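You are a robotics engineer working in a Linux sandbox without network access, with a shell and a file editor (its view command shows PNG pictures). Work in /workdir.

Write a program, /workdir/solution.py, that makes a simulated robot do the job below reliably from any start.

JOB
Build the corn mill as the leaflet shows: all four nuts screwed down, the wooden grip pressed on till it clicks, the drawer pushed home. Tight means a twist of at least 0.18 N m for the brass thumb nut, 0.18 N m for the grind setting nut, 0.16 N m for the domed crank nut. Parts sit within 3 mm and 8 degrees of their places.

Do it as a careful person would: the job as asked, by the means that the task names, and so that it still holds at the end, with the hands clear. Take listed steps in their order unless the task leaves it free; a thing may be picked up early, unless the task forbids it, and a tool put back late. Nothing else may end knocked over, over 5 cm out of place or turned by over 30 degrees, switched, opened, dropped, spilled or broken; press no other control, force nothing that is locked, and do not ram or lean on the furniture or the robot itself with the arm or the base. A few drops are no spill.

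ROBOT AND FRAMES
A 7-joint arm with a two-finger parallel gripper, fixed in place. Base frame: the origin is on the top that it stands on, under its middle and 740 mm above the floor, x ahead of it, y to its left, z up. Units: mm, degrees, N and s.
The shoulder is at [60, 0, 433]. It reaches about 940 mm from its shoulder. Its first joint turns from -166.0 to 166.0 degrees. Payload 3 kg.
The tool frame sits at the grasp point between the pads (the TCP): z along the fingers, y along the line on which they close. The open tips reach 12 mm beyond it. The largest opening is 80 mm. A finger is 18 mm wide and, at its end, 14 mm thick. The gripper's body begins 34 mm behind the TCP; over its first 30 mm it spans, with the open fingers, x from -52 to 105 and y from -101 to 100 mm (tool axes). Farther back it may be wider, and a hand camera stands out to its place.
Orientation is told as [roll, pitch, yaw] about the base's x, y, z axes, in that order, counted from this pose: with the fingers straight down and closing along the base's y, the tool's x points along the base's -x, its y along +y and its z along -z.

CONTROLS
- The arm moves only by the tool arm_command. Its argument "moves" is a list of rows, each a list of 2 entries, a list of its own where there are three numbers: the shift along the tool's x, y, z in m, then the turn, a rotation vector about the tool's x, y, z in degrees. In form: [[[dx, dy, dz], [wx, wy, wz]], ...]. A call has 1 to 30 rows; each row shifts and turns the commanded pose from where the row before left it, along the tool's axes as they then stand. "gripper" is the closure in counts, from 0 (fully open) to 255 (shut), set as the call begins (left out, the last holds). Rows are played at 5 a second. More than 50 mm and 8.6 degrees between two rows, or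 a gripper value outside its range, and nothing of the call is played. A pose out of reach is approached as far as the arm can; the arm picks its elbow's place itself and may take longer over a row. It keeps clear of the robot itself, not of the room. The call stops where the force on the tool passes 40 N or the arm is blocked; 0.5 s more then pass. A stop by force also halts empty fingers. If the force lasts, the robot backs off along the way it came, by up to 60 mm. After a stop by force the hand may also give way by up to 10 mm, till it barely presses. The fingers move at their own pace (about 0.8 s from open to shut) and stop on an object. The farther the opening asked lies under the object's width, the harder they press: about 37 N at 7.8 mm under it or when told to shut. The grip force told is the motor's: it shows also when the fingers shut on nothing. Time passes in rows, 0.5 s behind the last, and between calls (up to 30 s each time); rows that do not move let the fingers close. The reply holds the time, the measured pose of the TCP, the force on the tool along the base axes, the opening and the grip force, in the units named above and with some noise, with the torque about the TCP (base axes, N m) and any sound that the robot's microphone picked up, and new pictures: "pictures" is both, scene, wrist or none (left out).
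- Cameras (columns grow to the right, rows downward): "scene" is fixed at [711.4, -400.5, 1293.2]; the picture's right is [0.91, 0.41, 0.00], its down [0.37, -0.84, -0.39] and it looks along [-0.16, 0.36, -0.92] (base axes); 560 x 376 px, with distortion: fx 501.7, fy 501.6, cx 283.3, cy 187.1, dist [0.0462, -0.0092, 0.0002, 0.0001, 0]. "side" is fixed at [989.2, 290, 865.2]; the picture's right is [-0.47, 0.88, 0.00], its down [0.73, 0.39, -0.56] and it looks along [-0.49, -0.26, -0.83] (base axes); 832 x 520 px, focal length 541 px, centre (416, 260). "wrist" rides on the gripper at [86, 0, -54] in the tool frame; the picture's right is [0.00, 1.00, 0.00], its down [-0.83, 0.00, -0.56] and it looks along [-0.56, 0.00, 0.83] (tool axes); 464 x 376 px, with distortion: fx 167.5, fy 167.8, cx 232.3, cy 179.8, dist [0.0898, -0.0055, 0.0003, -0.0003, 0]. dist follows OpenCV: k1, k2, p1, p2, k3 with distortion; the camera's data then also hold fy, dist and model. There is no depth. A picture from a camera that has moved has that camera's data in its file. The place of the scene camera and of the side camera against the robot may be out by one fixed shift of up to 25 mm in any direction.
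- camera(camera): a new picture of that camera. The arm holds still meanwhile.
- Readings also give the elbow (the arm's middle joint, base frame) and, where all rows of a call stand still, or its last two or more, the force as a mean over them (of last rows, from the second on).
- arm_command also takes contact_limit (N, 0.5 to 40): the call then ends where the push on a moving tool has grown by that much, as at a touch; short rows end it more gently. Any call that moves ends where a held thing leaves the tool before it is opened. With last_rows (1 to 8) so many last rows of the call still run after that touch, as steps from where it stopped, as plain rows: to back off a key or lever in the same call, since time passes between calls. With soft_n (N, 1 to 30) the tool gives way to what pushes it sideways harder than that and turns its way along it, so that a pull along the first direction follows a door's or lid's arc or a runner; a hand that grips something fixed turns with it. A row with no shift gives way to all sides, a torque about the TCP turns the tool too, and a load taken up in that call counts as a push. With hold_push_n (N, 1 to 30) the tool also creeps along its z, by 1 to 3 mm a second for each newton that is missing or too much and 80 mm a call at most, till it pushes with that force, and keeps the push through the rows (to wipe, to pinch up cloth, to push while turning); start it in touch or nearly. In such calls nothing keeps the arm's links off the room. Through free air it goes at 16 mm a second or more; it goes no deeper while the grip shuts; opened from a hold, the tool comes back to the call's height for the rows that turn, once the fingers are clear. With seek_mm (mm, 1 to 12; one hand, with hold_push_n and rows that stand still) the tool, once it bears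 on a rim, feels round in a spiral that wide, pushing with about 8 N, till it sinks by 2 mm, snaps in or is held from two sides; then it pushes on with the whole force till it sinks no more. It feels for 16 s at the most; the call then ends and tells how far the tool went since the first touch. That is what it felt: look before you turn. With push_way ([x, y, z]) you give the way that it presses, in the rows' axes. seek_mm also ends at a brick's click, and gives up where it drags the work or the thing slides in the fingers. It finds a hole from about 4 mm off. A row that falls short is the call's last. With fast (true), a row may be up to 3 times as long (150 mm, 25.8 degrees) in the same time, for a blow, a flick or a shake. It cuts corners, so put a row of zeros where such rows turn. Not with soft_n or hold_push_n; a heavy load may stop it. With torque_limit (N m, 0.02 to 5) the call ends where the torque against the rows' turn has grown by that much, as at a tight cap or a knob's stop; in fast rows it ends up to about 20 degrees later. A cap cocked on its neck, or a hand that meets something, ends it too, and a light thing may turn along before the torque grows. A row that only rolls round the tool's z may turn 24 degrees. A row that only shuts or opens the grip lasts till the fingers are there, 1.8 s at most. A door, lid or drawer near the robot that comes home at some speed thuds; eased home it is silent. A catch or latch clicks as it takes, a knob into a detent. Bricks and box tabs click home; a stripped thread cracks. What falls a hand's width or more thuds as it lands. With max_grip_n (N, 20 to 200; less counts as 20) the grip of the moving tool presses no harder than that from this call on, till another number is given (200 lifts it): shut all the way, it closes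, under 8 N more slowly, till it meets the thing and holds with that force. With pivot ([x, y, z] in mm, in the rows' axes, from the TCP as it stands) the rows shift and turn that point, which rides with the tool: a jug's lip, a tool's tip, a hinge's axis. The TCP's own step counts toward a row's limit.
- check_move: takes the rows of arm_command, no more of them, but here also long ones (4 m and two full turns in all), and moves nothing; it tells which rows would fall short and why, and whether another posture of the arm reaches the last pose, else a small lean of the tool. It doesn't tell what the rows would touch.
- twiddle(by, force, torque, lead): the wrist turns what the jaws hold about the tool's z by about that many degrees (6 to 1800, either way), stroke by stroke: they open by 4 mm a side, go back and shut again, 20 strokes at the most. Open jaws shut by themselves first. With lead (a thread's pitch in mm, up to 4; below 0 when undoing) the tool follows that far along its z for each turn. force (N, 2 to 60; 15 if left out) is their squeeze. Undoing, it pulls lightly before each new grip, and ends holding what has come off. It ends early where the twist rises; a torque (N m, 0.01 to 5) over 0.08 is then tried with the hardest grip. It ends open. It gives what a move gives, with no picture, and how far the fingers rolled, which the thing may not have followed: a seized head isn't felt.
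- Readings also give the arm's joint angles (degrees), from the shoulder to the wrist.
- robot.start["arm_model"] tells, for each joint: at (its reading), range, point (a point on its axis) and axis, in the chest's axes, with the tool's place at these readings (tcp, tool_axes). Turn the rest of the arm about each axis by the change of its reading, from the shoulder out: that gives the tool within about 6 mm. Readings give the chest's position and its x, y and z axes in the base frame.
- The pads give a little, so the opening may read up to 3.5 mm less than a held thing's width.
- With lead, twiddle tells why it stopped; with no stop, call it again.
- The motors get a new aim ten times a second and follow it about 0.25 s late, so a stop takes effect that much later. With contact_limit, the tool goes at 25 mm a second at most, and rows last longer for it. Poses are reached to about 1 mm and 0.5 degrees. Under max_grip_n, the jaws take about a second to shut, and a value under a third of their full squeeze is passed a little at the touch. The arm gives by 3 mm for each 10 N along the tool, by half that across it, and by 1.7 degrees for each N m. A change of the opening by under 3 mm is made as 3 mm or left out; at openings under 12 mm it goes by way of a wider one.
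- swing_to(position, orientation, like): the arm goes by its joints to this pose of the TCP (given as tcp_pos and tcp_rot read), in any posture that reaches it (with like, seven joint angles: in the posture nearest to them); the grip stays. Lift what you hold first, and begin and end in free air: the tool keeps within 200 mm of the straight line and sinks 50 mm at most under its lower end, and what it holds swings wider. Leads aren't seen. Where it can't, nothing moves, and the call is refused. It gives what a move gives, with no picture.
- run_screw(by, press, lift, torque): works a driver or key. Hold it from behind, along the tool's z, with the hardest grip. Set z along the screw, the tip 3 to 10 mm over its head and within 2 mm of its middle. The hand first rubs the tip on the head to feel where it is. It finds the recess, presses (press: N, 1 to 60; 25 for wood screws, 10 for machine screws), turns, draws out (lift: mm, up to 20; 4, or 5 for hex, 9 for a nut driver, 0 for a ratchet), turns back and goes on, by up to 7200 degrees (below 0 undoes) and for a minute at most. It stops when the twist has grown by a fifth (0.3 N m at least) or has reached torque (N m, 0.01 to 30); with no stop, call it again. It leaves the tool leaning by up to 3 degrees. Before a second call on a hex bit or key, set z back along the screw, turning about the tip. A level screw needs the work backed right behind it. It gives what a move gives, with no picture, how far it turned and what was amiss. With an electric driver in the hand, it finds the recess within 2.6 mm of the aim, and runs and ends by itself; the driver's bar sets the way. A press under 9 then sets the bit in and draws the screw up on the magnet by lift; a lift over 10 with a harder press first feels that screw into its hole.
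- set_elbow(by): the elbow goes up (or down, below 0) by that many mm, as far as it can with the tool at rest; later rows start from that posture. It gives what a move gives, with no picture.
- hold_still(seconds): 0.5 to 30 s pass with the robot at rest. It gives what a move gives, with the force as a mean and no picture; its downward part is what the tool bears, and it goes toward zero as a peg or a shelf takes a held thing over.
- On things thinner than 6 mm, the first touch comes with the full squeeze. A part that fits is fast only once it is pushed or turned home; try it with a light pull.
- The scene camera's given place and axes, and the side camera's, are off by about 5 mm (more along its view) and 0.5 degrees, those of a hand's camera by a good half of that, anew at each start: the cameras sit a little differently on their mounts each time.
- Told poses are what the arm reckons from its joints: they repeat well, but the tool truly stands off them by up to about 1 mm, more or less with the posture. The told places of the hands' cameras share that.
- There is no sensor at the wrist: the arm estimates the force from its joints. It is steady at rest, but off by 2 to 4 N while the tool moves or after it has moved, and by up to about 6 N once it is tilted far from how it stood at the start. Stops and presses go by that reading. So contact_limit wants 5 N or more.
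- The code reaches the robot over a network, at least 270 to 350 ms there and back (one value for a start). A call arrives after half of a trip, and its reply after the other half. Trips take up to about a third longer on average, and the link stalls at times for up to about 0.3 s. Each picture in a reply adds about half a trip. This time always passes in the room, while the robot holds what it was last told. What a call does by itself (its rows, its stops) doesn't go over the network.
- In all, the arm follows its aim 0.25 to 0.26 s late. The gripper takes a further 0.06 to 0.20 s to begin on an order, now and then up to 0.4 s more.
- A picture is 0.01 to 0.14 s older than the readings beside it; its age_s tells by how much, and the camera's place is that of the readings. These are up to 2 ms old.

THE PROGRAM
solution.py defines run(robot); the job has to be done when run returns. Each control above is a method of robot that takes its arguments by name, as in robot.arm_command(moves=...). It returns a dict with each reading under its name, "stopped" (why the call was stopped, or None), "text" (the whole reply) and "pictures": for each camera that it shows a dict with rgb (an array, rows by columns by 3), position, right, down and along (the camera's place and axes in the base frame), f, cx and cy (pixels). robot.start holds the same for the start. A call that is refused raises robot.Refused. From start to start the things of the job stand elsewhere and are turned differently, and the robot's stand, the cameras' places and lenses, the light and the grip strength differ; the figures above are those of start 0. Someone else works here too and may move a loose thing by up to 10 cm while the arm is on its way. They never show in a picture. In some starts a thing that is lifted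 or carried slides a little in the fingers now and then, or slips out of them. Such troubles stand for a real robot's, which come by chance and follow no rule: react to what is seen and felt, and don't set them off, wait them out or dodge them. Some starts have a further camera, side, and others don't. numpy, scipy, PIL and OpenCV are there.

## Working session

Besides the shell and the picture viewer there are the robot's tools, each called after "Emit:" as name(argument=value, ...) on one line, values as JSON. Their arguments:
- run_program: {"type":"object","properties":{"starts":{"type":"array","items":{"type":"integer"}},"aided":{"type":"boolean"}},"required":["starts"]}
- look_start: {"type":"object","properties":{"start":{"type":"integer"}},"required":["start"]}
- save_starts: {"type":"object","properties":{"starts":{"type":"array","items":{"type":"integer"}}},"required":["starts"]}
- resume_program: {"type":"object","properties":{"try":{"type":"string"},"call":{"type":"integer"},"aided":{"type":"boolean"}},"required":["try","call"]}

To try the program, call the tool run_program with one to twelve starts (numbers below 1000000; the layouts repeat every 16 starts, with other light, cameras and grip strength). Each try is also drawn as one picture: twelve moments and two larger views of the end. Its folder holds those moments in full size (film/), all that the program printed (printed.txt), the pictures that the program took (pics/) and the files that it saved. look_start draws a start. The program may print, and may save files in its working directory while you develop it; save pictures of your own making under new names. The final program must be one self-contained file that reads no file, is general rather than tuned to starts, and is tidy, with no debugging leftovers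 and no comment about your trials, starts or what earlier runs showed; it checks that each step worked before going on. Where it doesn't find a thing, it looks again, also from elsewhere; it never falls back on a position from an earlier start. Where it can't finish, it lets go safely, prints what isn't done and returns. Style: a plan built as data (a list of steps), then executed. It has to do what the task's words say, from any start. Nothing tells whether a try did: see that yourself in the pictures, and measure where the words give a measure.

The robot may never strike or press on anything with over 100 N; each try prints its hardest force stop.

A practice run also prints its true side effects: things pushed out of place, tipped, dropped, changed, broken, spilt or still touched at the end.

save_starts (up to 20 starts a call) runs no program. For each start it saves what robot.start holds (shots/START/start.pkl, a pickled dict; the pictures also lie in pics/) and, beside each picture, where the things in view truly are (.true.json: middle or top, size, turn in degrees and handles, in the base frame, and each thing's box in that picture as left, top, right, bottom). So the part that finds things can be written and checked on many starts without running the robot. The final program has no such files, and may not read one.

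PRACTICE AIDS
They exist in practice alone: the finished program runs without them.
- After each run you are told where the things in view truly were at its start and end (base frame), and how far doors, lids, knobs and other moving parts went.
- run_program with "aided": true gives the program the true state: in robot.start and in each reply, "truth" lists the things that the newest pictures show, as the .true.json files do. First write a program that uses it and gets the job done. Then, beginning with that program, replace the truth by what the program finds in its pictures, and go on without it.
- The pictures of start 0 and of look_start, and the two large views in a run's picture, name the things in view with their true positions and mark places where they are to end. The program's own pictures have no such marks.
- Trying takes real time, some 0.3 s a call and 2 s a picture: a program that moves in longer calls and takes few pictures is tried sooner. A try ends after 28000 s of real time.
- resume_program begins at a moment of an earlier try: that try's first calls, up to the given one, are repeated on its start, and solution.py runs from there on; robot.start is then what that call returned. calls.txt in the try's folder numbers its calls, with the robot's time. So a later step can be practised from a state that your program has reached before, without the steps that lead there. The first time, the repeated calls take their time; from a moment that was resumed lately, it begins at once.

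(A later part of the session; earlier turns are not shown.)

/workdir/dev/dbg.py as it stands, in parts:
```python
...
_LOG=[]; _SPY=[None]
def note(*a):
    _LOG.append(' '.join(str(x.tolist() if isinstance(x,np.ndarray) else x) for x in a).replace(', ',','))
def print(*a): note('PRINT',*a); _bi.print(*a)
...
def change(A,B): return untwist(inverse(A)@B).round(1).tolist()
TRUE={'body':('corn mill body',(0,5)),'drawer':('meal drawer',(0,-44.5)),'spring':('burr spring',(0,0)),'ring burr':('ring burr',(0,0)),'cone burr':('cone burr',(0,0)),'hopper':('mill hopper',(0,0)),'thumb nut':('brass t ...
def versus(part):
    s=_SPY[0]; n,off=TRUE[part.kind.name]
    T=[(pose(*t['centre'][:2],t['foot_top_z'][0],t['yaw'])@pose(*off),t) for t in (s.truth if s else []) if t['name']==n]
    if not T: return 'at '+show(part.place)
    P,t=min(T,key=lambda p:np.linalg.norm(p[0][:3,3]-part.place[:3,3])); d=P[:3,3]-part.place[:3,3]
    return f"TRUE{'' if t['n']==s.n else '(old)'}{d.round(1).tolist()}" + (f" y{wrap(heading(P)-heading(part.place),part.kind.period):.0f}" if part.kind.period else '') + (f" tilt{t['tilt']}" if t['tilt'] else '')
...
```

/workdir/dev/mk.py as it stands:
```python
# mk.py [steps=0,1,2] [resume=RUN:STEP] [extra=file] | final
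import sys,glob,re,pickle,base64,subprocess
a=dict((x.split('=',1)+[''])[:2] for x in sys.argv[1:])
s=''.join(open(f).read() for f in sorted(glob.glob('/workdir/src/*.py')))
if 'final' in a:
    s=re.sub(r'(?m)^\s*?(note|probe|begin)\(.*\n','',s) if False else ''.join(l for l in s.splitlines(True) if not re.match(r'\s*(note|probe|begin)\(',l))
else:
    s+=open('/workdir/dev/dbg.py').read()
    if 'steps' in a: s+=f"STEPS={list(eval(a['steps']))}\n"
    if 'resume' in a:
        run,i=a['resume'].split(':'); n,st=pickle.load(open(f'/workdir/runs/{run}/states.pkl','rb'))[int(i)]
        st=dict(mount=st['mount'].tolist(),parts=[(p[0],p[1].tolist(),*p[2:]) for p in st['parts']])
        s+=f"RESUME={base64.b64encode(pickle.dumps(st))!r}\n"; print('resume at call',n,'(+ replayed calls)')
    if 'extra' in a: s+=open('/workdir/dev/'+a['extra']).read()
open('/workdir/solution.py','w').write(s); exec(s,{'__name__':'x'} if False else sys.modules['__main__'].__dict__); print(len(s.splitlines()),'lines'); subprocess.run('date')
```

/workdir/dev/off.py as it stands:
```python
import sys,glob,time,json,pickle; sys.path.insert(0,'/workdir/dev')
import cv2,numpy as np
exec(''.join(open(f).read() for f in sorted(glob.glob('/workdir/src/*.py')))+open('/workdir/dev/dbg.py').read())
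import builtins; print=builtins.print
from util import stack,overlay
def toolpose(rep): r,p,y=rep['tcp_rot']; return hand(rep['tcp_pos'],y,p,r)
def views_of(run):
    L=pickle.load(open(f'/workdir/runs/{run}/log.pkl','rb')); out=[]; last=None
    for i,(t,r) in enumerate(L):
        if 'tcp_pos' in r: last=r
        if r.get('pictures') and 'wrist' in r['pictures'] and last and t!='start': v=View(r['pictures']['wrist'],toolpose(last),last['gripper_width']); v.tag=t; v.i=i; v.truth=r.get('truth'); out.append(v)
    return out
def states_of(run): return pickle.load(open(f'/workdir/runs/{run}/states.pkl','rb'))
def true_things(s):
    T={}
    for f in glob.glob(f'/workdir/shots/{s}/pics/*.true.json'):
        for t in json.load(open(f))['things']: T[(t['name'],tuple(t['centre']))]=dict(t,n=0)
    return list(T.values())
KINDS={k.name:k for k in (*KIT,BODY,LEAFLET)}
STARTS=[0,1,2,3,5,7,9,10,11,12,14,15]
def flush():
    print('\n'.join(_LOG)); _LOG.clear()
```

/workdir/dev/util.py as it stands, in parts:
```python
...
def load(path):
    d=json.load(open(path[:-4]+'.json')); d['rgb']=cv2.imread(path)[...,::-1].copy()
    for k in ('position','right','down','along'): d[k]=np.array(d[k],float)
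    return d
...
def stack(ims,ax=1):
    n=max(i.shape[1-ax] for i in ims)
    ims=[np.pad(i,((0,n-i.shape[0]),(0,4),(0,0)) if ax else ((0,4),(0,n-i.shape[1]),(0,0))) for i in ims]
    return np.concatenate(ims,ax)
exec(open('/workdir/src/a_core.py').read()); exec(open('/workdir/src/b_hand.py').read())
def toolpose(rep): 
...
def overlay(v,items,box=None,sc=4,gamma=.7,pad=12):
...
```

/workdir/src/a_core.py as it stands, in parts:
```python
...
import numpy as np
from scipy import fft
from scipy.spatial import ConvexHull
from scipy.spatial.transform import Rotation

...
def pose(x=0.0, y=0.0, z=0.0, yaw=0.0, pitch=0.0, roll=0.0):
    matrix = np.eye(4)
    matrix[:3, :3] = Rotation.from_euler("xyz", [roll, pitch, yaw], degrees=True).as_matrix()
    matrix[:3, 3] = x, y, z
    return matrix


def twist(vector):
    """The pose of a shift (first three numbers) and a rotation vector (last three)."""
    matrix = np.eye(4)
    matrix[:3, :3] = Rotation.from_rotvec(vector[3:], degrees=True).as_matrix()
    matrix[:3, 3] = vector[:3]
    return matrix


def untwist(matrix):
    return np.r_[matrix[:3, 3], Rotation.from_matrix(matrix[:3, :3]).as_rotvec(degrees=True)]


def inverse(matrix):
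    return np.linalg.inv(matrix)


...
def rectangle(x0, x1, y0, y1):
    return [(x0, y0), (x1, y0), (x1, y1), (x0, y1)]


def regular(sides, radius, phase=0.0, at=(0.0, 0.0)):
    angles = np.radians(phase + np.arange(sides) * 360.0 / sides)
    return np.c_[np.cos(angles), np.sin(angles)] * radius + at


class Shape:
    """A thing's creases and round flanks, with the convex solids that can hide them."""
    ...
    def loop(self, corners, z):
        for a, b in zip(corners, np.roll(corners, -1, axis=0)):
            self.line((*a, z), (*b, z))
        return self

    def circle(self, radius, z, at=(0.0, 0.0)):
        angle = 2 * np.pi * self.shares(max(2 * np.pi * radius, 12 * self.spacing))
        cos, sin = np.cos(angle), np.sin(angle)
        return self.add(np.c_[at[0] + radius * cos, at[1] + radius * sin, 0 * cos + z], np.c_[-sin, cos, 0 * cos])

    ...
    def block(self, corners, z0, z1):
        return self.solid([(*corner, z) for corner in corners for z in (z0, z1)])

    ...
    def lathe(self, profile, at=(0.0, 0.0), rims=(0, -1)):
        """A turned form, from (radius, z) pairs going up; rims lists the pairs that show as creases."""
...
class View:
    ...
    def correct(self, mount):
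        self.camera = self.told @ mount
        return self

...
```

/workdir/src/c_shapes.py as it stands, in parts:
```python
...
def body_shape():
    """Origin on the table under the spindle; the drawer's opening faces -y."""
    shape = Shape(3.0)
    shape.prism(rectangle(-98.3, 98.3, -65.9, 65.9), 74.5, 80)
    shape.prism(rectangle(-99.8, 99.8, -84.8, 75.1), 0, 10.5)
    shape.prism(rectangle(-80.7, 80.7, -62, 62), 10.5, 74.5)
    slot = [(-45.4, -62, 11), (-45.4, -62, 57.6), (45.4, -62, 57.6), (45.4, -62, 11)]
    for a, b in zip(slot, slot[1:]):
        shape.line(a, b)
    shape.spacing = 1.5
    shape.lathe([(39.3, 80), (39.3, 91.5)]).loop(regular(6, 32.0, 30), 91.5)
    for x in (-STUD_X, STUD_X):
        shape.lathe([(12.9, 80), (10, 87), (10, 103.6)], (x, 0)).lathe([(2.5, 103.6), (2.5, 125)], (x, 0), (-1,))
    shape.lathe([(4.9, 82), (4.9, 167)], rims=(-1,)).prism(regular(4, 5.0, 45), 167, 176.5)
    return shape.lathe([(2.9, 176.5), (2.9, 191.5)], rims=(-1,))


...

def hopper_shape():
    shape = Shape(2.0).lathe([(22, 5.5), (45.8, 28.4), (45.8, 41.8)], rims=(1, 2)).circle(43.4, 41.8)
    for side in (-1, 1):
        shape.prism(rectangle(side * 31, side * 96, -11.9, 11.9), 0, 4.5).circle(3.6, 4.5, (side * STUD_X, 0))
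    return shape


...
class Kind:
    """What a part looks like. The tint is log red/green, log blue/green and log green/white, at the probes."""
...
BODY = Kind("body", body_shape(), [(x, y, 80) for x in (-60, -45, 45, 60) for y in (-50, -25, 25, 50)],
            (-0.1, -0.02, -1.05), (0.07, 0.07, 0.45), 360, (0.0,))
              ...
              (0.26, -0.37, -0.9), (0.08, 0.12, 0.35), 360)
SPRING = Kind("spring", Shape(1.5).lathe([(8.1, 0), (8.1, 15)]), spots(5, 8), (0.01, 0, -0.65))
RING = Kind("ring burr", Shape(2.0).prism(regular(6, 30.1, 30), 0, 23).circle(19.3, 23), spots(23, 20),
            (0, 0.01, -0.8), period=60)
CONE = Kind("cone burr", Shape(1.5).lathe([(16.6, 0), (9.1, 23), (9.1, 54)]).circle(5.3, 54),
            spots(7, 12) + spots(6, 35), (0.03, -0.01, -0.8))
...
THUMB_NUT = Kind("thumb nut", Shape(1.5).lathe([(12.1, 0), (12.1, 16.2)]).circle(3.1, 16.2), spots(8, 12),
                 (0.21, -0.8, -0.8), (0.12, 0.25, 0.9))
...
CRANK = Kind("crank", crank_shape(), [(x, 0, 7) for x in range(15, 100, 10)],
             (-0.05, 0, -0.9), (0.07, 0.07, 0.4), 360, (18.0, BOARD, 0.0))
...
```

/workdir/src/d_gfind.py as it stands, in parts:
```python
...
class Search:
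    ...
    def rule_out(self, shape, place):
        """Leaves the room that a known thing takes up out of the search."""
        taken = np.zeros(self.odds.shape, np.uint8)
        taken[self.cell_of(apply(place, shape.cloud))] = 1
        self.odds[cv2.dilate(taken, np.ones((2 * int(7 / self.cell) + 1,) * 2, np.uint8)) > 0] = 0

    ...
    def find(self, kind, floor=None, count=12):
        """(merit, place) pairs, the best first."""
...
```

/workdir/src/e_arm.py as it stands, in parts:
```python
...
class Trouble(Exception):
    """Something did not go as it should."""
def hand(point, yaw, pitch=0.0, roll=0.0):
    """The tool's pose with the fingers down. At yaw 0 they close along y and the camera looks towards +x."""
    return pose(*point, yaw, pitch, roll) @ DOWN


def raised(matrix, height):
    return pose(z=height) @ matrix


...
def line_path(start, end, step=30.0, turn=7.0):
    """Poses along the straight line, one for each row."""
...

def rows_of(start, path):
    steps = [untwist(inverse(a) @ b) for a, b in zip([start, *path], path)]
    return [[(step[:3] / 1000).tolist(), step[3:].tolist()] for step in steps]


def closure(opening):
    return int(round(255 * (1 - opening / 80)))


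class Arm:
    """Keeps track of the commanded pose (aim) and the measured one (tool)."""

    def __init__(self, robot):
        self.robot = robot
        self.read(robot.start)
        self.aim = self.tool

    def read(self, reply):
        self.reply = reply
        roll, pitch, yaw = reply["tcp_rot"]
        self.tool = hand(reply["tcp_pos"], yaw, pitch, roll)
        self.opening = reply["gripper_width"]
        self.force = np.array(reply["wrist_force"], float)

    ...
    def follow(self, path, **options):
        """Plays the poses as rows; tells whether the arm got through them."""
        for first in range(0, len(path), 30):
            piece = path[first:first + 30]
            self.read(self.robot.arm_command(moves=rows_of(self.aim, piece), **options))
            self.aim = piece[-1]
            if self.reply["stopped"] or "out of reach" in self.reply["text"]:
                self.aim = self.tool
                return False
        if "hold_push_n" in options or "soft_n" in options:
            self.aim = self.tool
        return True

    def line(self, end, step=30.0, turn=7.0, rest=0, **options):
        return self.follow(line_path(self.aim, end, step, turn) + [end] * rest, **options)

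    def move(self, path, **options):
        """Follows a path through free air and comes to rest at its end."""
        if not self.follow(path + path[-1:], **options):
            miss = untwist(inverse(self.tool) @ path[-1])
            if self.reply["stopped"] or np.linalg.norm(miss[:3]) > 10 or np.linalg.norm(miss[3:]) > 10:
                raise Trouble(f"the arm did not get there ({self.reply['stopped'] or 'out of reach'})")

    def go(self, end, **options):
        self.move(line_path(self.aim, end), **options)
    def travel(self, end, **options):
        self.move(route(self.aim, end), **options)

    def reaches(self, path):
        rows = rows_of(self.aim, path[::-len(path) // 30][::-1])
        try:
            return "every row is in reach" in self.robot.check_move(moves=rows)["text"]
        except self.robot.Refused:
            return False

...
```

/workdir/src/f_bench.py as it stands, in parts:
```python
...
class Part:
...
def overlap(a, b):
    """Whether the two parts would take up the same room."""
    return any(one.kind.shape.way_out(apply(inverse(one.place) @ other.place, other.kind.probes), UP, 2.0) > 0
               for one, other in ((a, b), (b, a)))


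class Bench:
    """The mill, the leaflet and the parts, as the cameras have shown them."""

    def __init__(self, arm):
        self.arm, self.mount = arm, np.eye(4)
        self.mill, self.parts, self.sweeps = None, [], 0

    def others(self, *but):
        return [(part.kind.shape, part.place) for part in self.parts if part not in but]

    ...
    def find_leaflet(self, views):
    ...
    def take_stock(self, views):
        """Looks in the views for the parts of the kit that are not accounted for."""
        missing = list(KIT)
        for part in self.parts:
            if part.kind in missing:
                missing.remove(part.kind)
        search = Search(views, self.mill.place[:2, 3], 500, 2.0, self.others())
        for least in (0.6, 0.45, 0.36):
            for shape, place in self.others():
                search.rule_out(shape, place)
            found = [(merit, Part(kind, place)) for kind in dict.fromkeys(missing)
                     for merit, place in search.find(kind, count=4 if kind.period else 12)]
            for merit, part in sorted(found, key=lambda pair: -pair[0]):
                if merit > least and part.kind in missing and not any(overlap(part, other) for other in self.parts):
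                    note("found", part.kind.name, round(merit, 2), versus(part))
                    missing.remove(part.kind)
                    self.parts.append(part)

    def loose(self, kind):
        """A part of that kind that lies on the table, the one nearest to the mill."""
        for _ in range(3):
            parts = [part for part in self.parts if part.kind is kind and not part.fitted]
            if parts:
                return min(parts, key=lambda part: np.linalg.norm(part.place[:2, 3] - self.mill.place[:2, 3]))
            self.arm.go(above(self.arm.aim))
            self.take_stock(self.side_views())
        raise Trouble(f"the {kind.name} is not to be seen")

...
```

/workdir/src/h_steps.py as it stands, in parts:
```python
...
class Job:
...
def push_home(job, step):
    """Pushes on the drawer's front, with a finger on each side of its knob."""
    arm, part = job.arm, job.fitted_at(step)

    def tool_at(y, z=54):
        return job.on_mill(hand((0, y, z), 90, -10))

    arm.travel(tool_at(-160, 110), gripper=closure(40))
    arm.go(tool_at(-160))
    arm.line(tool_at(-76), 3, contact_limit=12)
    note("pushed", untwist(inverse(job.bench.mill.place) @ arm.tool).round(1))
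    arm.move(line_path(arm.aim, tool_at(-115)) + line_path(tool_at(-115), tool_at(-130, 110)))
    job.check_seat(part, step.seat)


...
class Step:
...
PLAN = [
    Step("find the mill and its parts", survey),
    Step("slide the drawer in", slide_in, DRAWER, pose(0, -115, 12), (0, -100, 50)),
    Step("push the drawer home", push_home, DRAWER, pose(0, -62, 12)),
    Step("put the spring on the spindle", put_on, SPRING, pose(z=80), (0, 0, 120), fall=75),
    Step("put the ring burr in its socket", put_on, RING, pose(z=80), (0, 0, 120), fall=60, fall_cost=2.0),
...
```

View /workdir/dev/t.png

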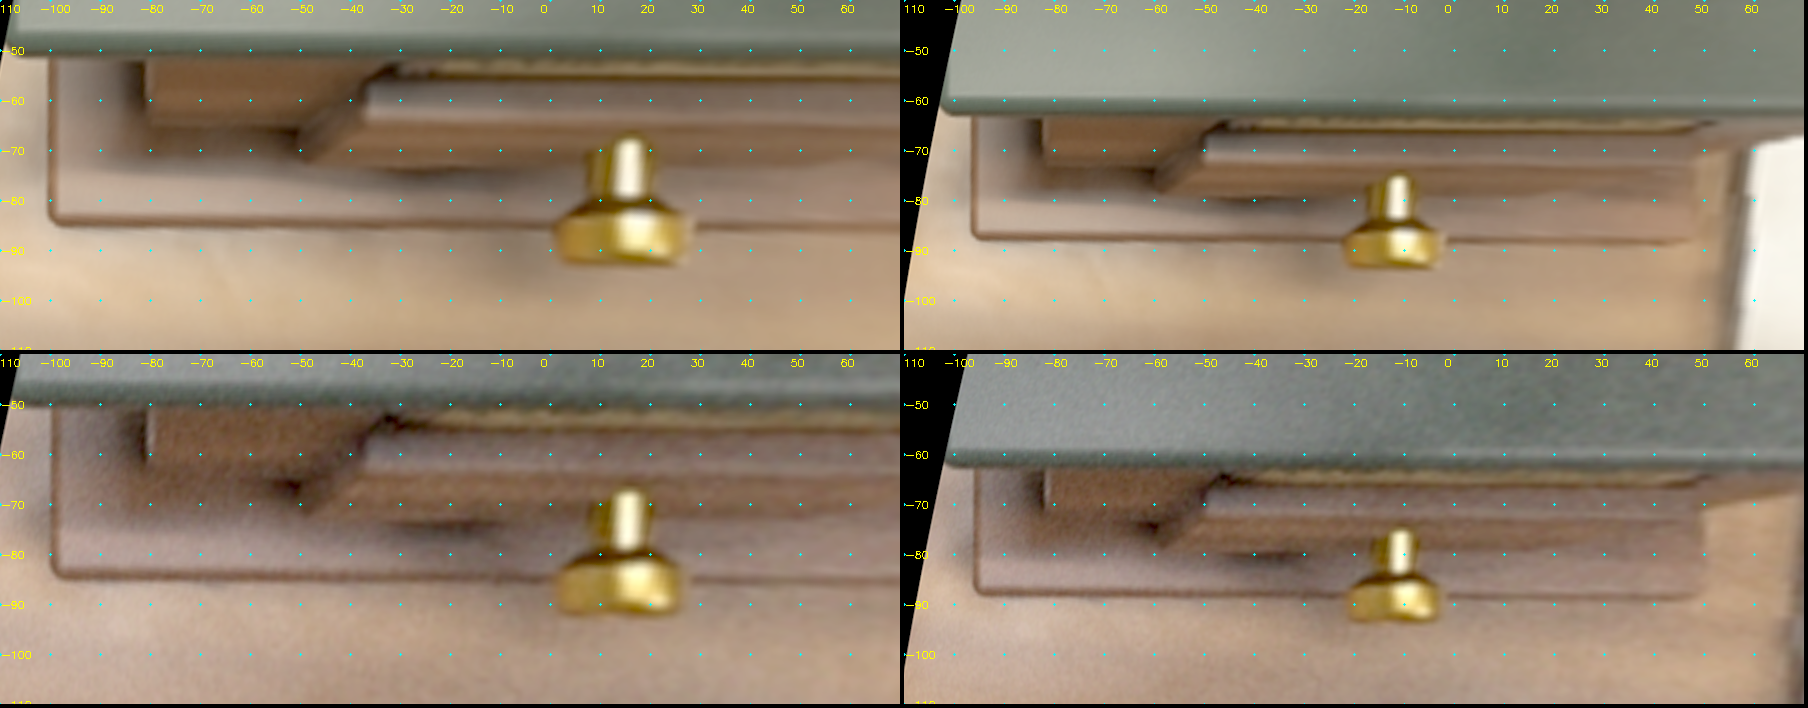

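```bash
cd /workdir/runs && sed -n '/== 4/,/== 5/p' 013_start15/log.txt | cut -c1-170 | grep '^#' | tail -14; grep -E "^(found|mill|calib|leaf)" 013_start0/log.txt
cd ../dev; cat > t9.py <<'EOF'
exec(open('/workdir/dev/off.py').read())
run='013_start15'; S=states_of(run); m=S[4][1]['mount']; V={v.i:v.correct(m) for v in views_of(run)}
P={n:p for n,p,f in S[4][1]['parts']}; F={n:p for n,p,f in S[6][1]['parts']}
ims=[overlay(V[61],[(RING.shape,P['ring burr'])],sc=6),overlay(V[65],[(RING.shape,P['ring burr'])],sc=3),overlay(V[77],[(RING.shape,F['ring burr'])],sc=6),overlay(V[21],[(RING.shape,P['ring burr'])],sc=6)]
P3={n:p for n,p,f in S[3][1]['parts']}
im2=[overlay(V[44],[(SPRING.shape,P3['spring'])],sc=10,pad=6),overlay(V[48],[(SPRING.shape,P3['spring'])],sc=7,pad=6),overlay(V[58],[(SPRING.shape,P['spring'])],sc=10),overlay(V[48],[(THUMB_NUT.shape,min([p for n,p,f in S[3][1]['parts'] if n=='thumb nut'],key=lambda p:-p[0,3]))],sc=4),overlay(V[48],[(CRANK.shape,P3['crank'])],sc=2.5)]
cv2.imwrite('t.png',stack([stack(ims),stack(im2)],0))
EOF
python3 t9.py
```

```text
#64 arm1 gripper=255 t147 p[773.0,-63.2,32.1] r[-0.2,42.2,147.7] F[-1.8,-2.4,-0.7] M0.28 w52.0 g42.3 j7 -86 ez446
#65 camera camera=wrist
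#66 arm9  t150 p[743.6,-44.5,87.8] r[-0.2,42.2,147.7] F[0.5,-1.6,-2.8] M0.01 w52.0 g41.5 j7 -85 ez499
#67 check_move 
#68 arm18  t154 p[573.8,-212.6,223.9] r[-0.1,42.5,94.4] F[0.3,0.2,-2.5] M0.14 w52.0 g41.6 j7 -72 ez659
#69 camera camera=wrist
#70 arm2  t156 p[573.7,-213.1,223.6] r[-0.1,42.5,93.6] F[0.0,0.7,-2.8] M0.09 w52.0 g42.5 j7 -71 ez659
#71 arm30 contact_limit=6 t163 p[574.2,-214.9,164.2] r[-0.1,42.5,93.6] F[-0.9,-0.3,-1.0] M0.23 w52.0 g41.7 j7 -67 ez617
#72 arm28 contact_limit=6 t169 p[574.2,-216.3,115.4] r[-0.1,42.5,93.6] F[-0.4,-0.7,-1.2] M0.05 w52.0 g42.0 j7 -64 ez579
#73 arm3 hold_push_n=7 seek_mm=3 push_way=[-0.68,0.0,0.74] t175 p[574.2,-213.6,107.0] r[0.0,42.0,94.1] F[1.1,-0.3,-0.9] M0.06 w52.0 g41.8 j7 -64 ez575
#74 arm1 gripper=48 t176 p[574.1,-213.6,107.0] r[0.0,42.0,94.1] F[0.6,-0.6,-0.1] M0.05 w64.9 g0.0 j7 -64 ez575
#75 arm3  t178 p[571.5,-179.8,143.8] r[0.0,42.0,94.2] F[-0.5,-1.0,-0.8] M-0.05 w64.9 g0.0 j7 -64 ez611
#76 arm2 gripper=0 t179 p[571.5,-179.9,143.6] r[0.0,42.0,94.2] F[-0.6,-1.0,-0.6] M-0.05 w79.8 g0.1 j7 -64 ez611
#77 camera camera=wrist
mill [np.float64(0.69),np.float64(0.69),np.float64(0.27),np.float64(0.26)]
calibration [529.0,-90.5,0.0] yaw -165.5 lean 0.0 [0.63,0.68] [-1.33,-0.46,2.14,0.1,-0.11,-0.01]
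leaflet 0.68 [-15.7,137.1,0.0] yaw -14.8 lean 0.0
found cone burr 0.84 TRUE[0.2,-0.1,0.0]
found crank 0.83 TRUE[-0.5,-1.0,0.0] y-0
found wooden grip 0.81 TRUE[0.9,-0.8,0.0]
found drawer 0.81 TRUE[0.2,0.5,0.0] y0
found hopper 0.73 TRUE[0.2,0.8,0.0] y0
found thumb nut 0.73 TRUE[-0.2,-0.6,0.0]
found ring burr 0.7 TRUE[0.1,0.6,0.0] y0
found spring 0.66 TRUE[-384.1,6.9,0.0]
found grind nut 0.65 TRUE[0.5,-0.9,0.0]
found thumb nut 0.64 TRUE[0.8,-1.7,0.0]
found domed nut 0.38 TRUE[383.2,-13.1,0.0]
```

View /workdir/dev/t.png

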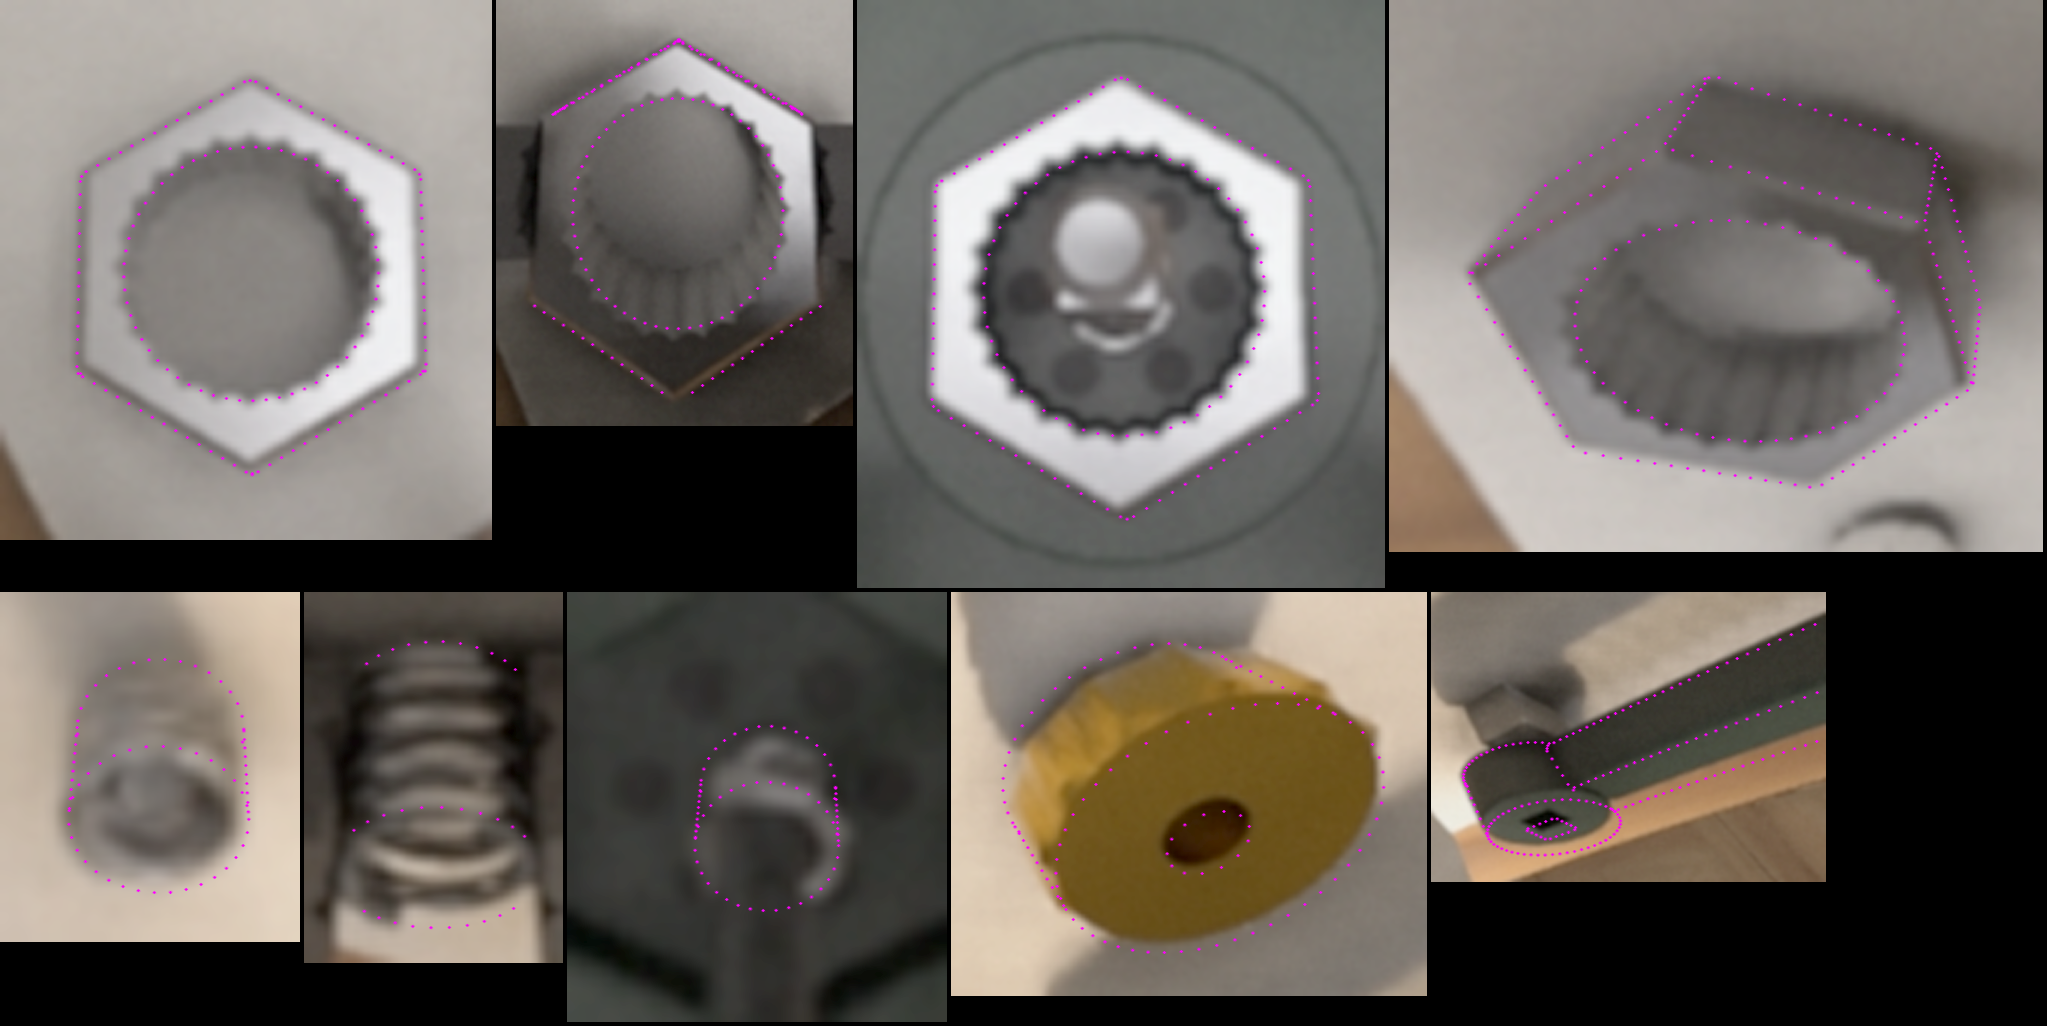

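```bash
cd /workdir && cat > dev/x2.py <<'EOF'
def xr(job, step):
    arm=job.arm; R=arm.robot
    def t(name,row,n=30,**k):
        a=arm.tool; arm.read(R.arm_command(moves=[row]*n,**k)); note('X',name,(np.r_[np.array(row[0])*1000,row[1]]*n).round(2),untwist(inverse(a)@arm.tool).round(2))
    t('warm',[[.001,.001,0],[0,0,0]],5)
    t('a',[[.000349,.000351,0],[0,0,0]]); t('b',[[.000351,.000349,0],[0,0,0]])
    t('c',[[0,0,0],[.149,.151,.149]]); t('d',[[0,0,0],[-.151,-.149,-.151]])
    arm.aim=arm.tool
    T=hand((574,-213,330),94,42); arm.travel(T); note('X',change(T,arm.tool))
    for k in ({},{'contact_limit':6},{}):
        for dz in (-50,-50,50,50):
            arm.line(raised(arm.aim,dz),2,**k); note('X',k,dz,(arm.tool[:3,3]-arm.aim[:3,3]).round(1),change(arm.aim,arm.tool)[3:])
        arm.follow([arm.aim]*5); note('X rest',(arm.tool[:3,3]-arm.aim[:3,3]).round(1))
_FULL[0]=PLAN[0]=Step('xr',xr)
EOF
python3 dev/mk.py steps='[0]' extra=x2.py
```

```text
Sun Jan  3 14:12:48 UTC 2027
1237 lines
```

Emit:
run_program(starts=[15], aided=true)

```text
start 15: the program ran to its end; ended at 110 s after 22 calls; force stops 0; side effects: none; picture: runs/015_start15/film.png
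truly, at the start (base frame, mm): corn mill body middle [574.0, -208.0, 96.0], turned -175.0 degrees; meal drawer middle [896.0, -93.0, 31.0], turned 177.0 degrees; burr spring middle [395.0, -69.0, 16.0], turned 176.0 degrees; ring burr middle [772.0, -63.0, 20.0], turned 177.0 degrees; cone burr middle [387.0, -184.0, 35.0], turned 176.0 degrees; mill hopper middle [834.0, -221.0, 35.0], turned 177.0 degrees; mill crank middle [326.0, 0.0, 32.0], turned 176.0 degrees; brass thumb nut middle [325.0, -65.0, 16.0], turned 176.0 degrees; brass thumb nut middle [255.0, -60.0, 16.0], turned 176.0 degrees; grind setting nut middle [318.0, -170.0, 16.0], turned 176.0 degrees; domed crank nut middle [768.0, -133.0, 19.0], turned 177.0 degrees; wooden crank grip middle [248.0, -165.0, 27.0], turned 176.0 degrees; mill crank board middle [323.0, -100.0, 9.0], turned 176.0 degrees
truly, at the end (base frame, mm): corn mill body middle [574.0, -208.0, 96.0], turned -175.0 degrees; meal drawer middle [896.0, -93.0, 31.0], turned 177.0 degrees; burr spring middle [395.0, -69.0, 16.0], turned 176.0 degrees; ring burr middle [772.0, -63.0, 20.0], turned 177.0 degrees; cone burr middle [387.0, -184.0, 35.0], turned 176.0 degrees; mill hopper middle [834.0, -221.0, 35.0], turned 177.0 degrees; mill crank middle [326.0, 0.0, 32.0], turned 176.0 degrees; brass thumb nut middle [325.0, -65.0, 16.0], turned 176.0 degrees; brass thumb nut middle [255.0, -60.0, 16.0], turned 176.0 degrees; grind setting nut middle [318.0, -170.0, 16.0], turned 176.0 degrees; domed crank nut middle [768.0, -133.0, 19.0], turned 177.0 degrees; wooden crank grip middle [248.0, -165.0, 27.0], turned 176.0 degrees; corn mill leaflet middle [547.0, -421.0, 133.0], turned 179.0 degrees
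```

```bash
cd /workdir/runs && grep -E "^(X|     > [^e])" 015_start15/log.txt | cut -c1-150
```

```text
X warm [5.0,5.0,0.0,0.0,0.0,0.0] [4.7,5.6,-0.5,0.0,-0.1,0.0]
X a [10.47,10.53,0.0,0.0,0.0,0.0] [9.5,11.9,0.18,0.0,0.1,0.0]
X b [10.53,10.47,0.0,0.0,0.0,0.0] [12.1,9.0,0.7,0.0,-0.1,0.0]
X c [0.0,0.0,0.0,4.47,4.53,4.47] [0.1,-0.1,-0.5,4.62,4.5,4.62]
X d [0.0,0.0,0.0,-4.53,-4.47,-4.53] [0.35,-0.3,0.35,-4.62,-4.5,-4.62]
X [-0.2,-0.7,0.4,-0.1,-0.0,0.1]
X {} -50 [0.7,-0.8,0.3] [-0.1,-0.0,0.1]
X {} -50 [0.8,-1.4,0.8] [-0.1,-0.0,0.1]
X {} 50 [0.8,-0.9,0.5] [-0.1,-0.0,0.1]
X {} 50 [0.4,0.2,-0.5] [-0.1,-0.0,0.1]
X rest [0.3,0.1,-0.5]
X {'contact_limit': 6} -50 [0.6,-0.6,0.5] [-0.1,-0.0,0.1]
X {'contact_limit': 6} -50 [0.6,-1.4,0.4] [-0.1,-0.0,0.1]
X {'contact_limit': 6} 50 [0.4,-1.3,0.7] [-0.1,-0.0,0.1]
X {'contact_limit': 6} 50 [0.7,0.2,0.0] [-0.1,-0.0,0.1]
X rest [0.7,0.1,-0.1]
X {} -50 [0.6,-1.1,-0.1] [-0.1,-0.0,0.1]
X {} -50 [0.7,-1.8,0.6] [-0.1,-0.0,0.1]
X {} 50 [0.6,-0.8,-0.1] [-0.1,-0.0,0.1]
X {} 50 [0.6,0.1,0.2] [-0.1,-0.0,0.1]
X rest [0.6,0.0,0.1]
```

```bash
cd /workdir
python3 - <<'EOF'
p='src/e_arm.py'; s=open(p).read()
old=s[s.index("def rows_of"):s.index("def closure")]
s=s.replace(old,'''def rows_of(start, path):
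    """The rows for a path, and the pose that they end at. The robot takes shifts in whole tenths of a mm."""
    rows = []
    for end in path:
        step = untwist(inverse(start) @ end)
        shift, turn = step[:3].round(1), step[3:].round(2)
        rows.append([(shift / 1000).tolist(), turn.tolist()])
        start = start @ twist(np.r_[shift, turn])
    return rows, start


def nearest_on(path, tool):
    fine = [between for a, b in zip(path, path[1:]) for between in line_path(a, b, 0.1)]
    return min(fine, key=lambda between: np.linalg.norm(between[:3, 3] - tool[:3, 3]))


''')
old=s[s.index("            self.read(self.robot.arm_command(moves=rows_of"):s.index('''        if "hold_push_n" in options''')]
s=s.replace(old,'''            start, (rows, self.aim) = self.aim, rows_of(self.aim, piece)
            self.read(self.robot.arm_command(moves=rows, **options))
            if self.reply["stopped"] or "out of reach" in self.reply["text"]:
                on_line = "on the row's line" in self.reply["text"]
                self.aim = nearest_on([start, *piece], self.tool) if on_line else self.tool
                return False
''')
s=s.replace("rows = rows_of(self.aim, path[::","rows, _ = rows_of(self.aim, path[::")
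s=s.replace('''                raise Trouble(f"the arm did not get there ({self.reply['stopped'] or 'out of reach'})")
''','''                raise Trouble(f"the arm did not get there ({self.reply['stopped'] or 'out of reach'})")
        note("landed", (self.tool[:3, 3] - path[-1][:3, 3]).round(1), change(path[-1], self.tool)[3:])
''')
open(p,'w').write(s)

p='src/c_shapes.py'; s=open(p).read()
s=s.replace("-84.8, 75.1), 0, 10.5)","-84.8, 75.1), 0, 11)").replace("rectangle(-80.7, 80.7, -62, 62), 10.5, 74.5)","rectangle(-80.7, 80.7, -65, 65), 12, 74.5)")
s=s.replace("[(-45.4, -62, 11), (-45.4, -62, 57.6), (45.4, -62, 57.6), (45.4, -62, 11)]","[(-45.4, -65, 12), (-45.4, -65, 58), (45.4, -65, 58), (45.4, -65, 12)]")
old=s[s.index('RING = Kind'):s.index('CONE = Kind')]
s=s.replace(old,'''RING = Kind("ring burr", ring_shape(), spots(23, 20), (0, 0.01, -0.7), (0.06, 0.07, 0.5), 60)
''')
s=s.replace('''def hopper_shape():''','''def ring_shape():
    shape = Shape(2.0).loop(regular(6, 30, 30), 0.5).loop(regular(6, 29.2, 30), 23.7).circle(19.8, 23.7)
    for corner in regular(6, 30, 30):
        shape.line((*corner, 1), (*corner, 23))
    return shape.block(regular(6, 30, 30), 0.5, 23)


def hopper_shape():''')
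open(p,'w').write(s)

p='src/a_core.py'; s=open(p).read()
s=s.replace("from scipy import fft\n","from scipy import fft\nfrom scipy.optimize import linear_sum_assignment\n")
open(p,'w').write(s)

p='src/f_bench.py'; s=open(p).read()
old=s[s.index("        for least in (0.6"):s.index("    def loose(")]
s=s.replace(old,'''        for least in (0.45, 0.36):
            for shape, place in self.others():
                search.rule_out(shape, place)
            found = [(merit, Part(kind, place)) for kind in dict.fromkeys(missing)
                     for merit, place in search.find(kind, count=4 if kind.period else 12)]
            for merit, part in share_out(missing, [pair for pair in found if self.is_new(pair[1])]):
                if merit > least:
                    note("found", part.kind.name, round(merit, 2), versus(part))
                    missing.remove(part.kind)
                    self.parts.append(part)

    def is_new(self, part):
        return not any(overlap(part, other) for other in self.parts + [p for p in self.mistaken if p.kind is part.kind])

''')
s=s.replace("self.mill, self.parts, self.sweeps = None, [], 0","self.mill, self.parts, self.mistaken, self.sweeps = None, [], [], 0")
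s=s.replace('''class Bench:''','''def share_out(kinds, found):
    """Gives each of the kinds a spot of its own from the (merit, part) pairs, with the most merit in all."""
    spots, table = [], {}
    for merit, part in sorted(found, key=lambda pair: -pair[0]):
        spot = next((spot for spot in spots if overlap(spot, part)), part)
        if spot is part:
            spots.append(part)
        table.setdefault((part.kind, spot), (merit, part))
    merits = np.reshape([table.get((kind, spot), [0])[0] for kind in kinds for spot in spots], (len(kinds), len(spots)))
    pairs = [(kinds[row], spots[column]) for row, column in zip(*linear_sum_assignment(merits, maximize=True))]
    return [table[pair] for pair in pairs if pair in table]


class Bench:''')
open(p,'w').write(s)
p='src/h_steps.py'; s=open(p).read()
s=s.replace("pose(0, -62, 12)","pose(0, -65.3, 12)").replace("arm.line(tool_at(-76), 3, contact_limit=12)","arm.line(tool_at(-78), 3, contact_limit=9)")
open(p,'w').write(s)
EOF
cd dev; cat > t7.py <<'EOF'
exec(open('/workdir/dev/off.py').read())
class S: n=0
for run in sys.argv[1:]:
    s=int(run.split('start')[1])%16; _SPY[0]=S(); S.truth=true_things(s); b=Bench(None)
    if run.startswith('010'):
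        B,b.mount=pickle.load(open('cal010.pkl','rb'))[s]; V=[v.correct(b.mount) for v in views_of(run) if v.tag in('far','cal','near')]
    else:
        st=states_of(run)[1][1]; B,b.mount=st['parts'][0][1],st['mount']; V=[v.correct(b.mount) for v in views_of(run) if v.tag.startswith('find')][1:]
    b.mill=Part(BODY,B,True); b.parts=[b.mill]; b.find_leaflet(V); _LOG.clear(); t=time.time()
    b.take_stock(V); print(run,len(_LOG),f'{time.time()-t:.0f}s',[l[6:] for l in _LOG if float(l.split(' TRUE')[0].split()[-1])<.5 or np.abs(eval(l.split('TRUE')[1].split()[0])).max()>2.5],flush=True)
EOF
(python3 t7.py 013_start{0,1,2,15} 012_start{5,12} 014_start7 > a.txt &  python3 t7.py 010_start{0,3,9,10,11,14,15} > b.txt; wait; cat a.txt b.txt)
```

```text
Traceback (most recent call last):
Traceback (most recent call last):
  File "/workdir/dev/t7.py", line 1, in <module>
    exec(open('/workdir/dev/off.py').read())
    ~~~~^^^^^^^^^^^^^^^^^^^^^^^^^^^^^^^^^^^^
  File "<string>", line 3, in <module>
  File "<string>", line 725, in <module>
  File "/workdir/dev/t7.py", line 1, in <module>
    exec(open('/workdir/dev/off.py').read())
    ~~~~^^^^^^^^^^^^^^^^^^^^^^^^^^^^^^^^^^^^
NameError: name 'RING' is not defined. Did you mean: 'SPRING'?
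  File "<string>", line 3, in <module>
  File "<string>", line 725, in <module>
NameError: name 'RING' is not defined. Did you mean: 'SPRING'?
```

```bash
cd /workdir && python3 - <<'EOF'
p='src/c_shapes.py'; s=open(p).read()
s=s.replace('SPRING = Kind("ring burr"','''SPRING = Kind("spring", Shape(1.5).lathe([(8.1, 0), (8.1, 15)]), spots(5, 8), (0.01, 0, -0.65), (0.06, 0.07, 0.4))
RING = Kind("ring burr"''')
open(p,'w').write(s)
EOF
tail -22 src/c_shapes.py; cd dev; (python3 t7.py 013_start{0,1,2,15} 012_start{5,12} 014_start7 > a.txt &  python3 t7.py 010_start{0,3,9,10,11,14,15} > b.txt; wait; cat a.txt b.txt)
```

```text
BODY = Kind("body", body_shape(), [(x, y, 80) for x in (-60, -45, 45, 60) for y in (-50, -25, 25, 50)],
            (-0.1, -0.02, -1.05), (0.07, 0.07, 0.45), 360, (0.0,))
LEAFLET = Kind("leaflet", leaflet_shape(), [(x, y, 4 + 1.73 * y) for x in range(-200, 201, 25) for y in (5, 12)],
               (0, 0, -0.15), (0.07, 0.07, 0.35), 360, (0.0,))
DRAWER = Kind("drawer", drawer_shape(), [(x, y, 30) for x in (-30, 0, 30) for y in (15, 45, 75, 100)],
              (0.26, -0.37, -0.9), (0.08, 0.12, 0.35), 360)
SPRING = Kind("spring", Shape(1.5).lathe([(8.1, 0), (8.1, 15)]), spots(5, 8), (0.01, 0, -0.65), (0.06, 0.07, 0.4))
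RING = Kind("ring burr", ring_shape(), spots(23, 20), (0, 0.01, -0.7), (0.06, 0.07, 0.5), 60)
CONE = Kind("cone burr", Shape(1.5).lathe([(16.6, 0), (9.1, 23), (9.1, 54)]).circle(5.3, 54),
            spots(7, 12) + spots(6, 35), (0.03, -0.01, -0.8))
HOPPER = Kind("hopper", hopper_shape(), spots(36, 28) + [(x, 0, 4) for x in (-70, -60, 60, 70)],
              (1.05, -0.09, -1.45), (0.3, 0.15, 0.5), 180, (14.0, BOARD, 0.0))
THUMB_NUT = Kind("thumb nut", Shape(1.5).lathe([(12.1, 0), (12.1, 16.2)]).circle(3.1, 16.2), spots(8, 12),
                 (0.21, -0.8, -0.8), (0.12, 0.25, 0.9))
GRIND_NUT = Kind("grind nut", Shape(1.5).lathe([(20.2, 0), (20.2, 15.2)]).circle(5, 15.2), spots(13, 12),
                 (0.02, 0.04, -1.4), (0.07, 0.08, 0.4))
CRANK = Kind("crank", crank_shape(), [(x, 0, 7) for x in range(15, 100, 10)],
             (-0.05, 0, -0.9), (0.07, 0.07, 0.4), 360, (18.0, BOARD, 0.0))
DOMED_NUT = Kind("domed nut", Shape(1.5).circle(11.9, 0).block(regular(14, 11.9), 0, 6).ball(9.8, 15.1), spots(4, 15),
                 (0.02, -0.02, -0.45))
GRIP = Kind("wooden grip", Shape(1.5).lathe([(8.7, 0), (8.5, 8), (13.2, 19)], rims=(0,)).ball(14.2, 24.5),
            spots(7, 24), (0.24, -0.37, -0.5), (0.06, 0.11, 0.35))
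013_start0 11 10s []
013_start1 11 11s []
013_start2 11 10s []
013_start15 10 10s []
012_start5 11 10s ['domed nut 0.5 TRUE[634.1,97.1,0.0]']
012_start12 11 10s []
014_start7 11 9s []
010_start0 11 8s []
010_start3 11 8s []
010_start9 11 9s []
010_start10 11 9s []
010_start11 11 8s ['wooden grip 0.81 TRUE[3.4,1.0,0.0]']
010_start14 11 9s []
010_start15 10 9s []
```

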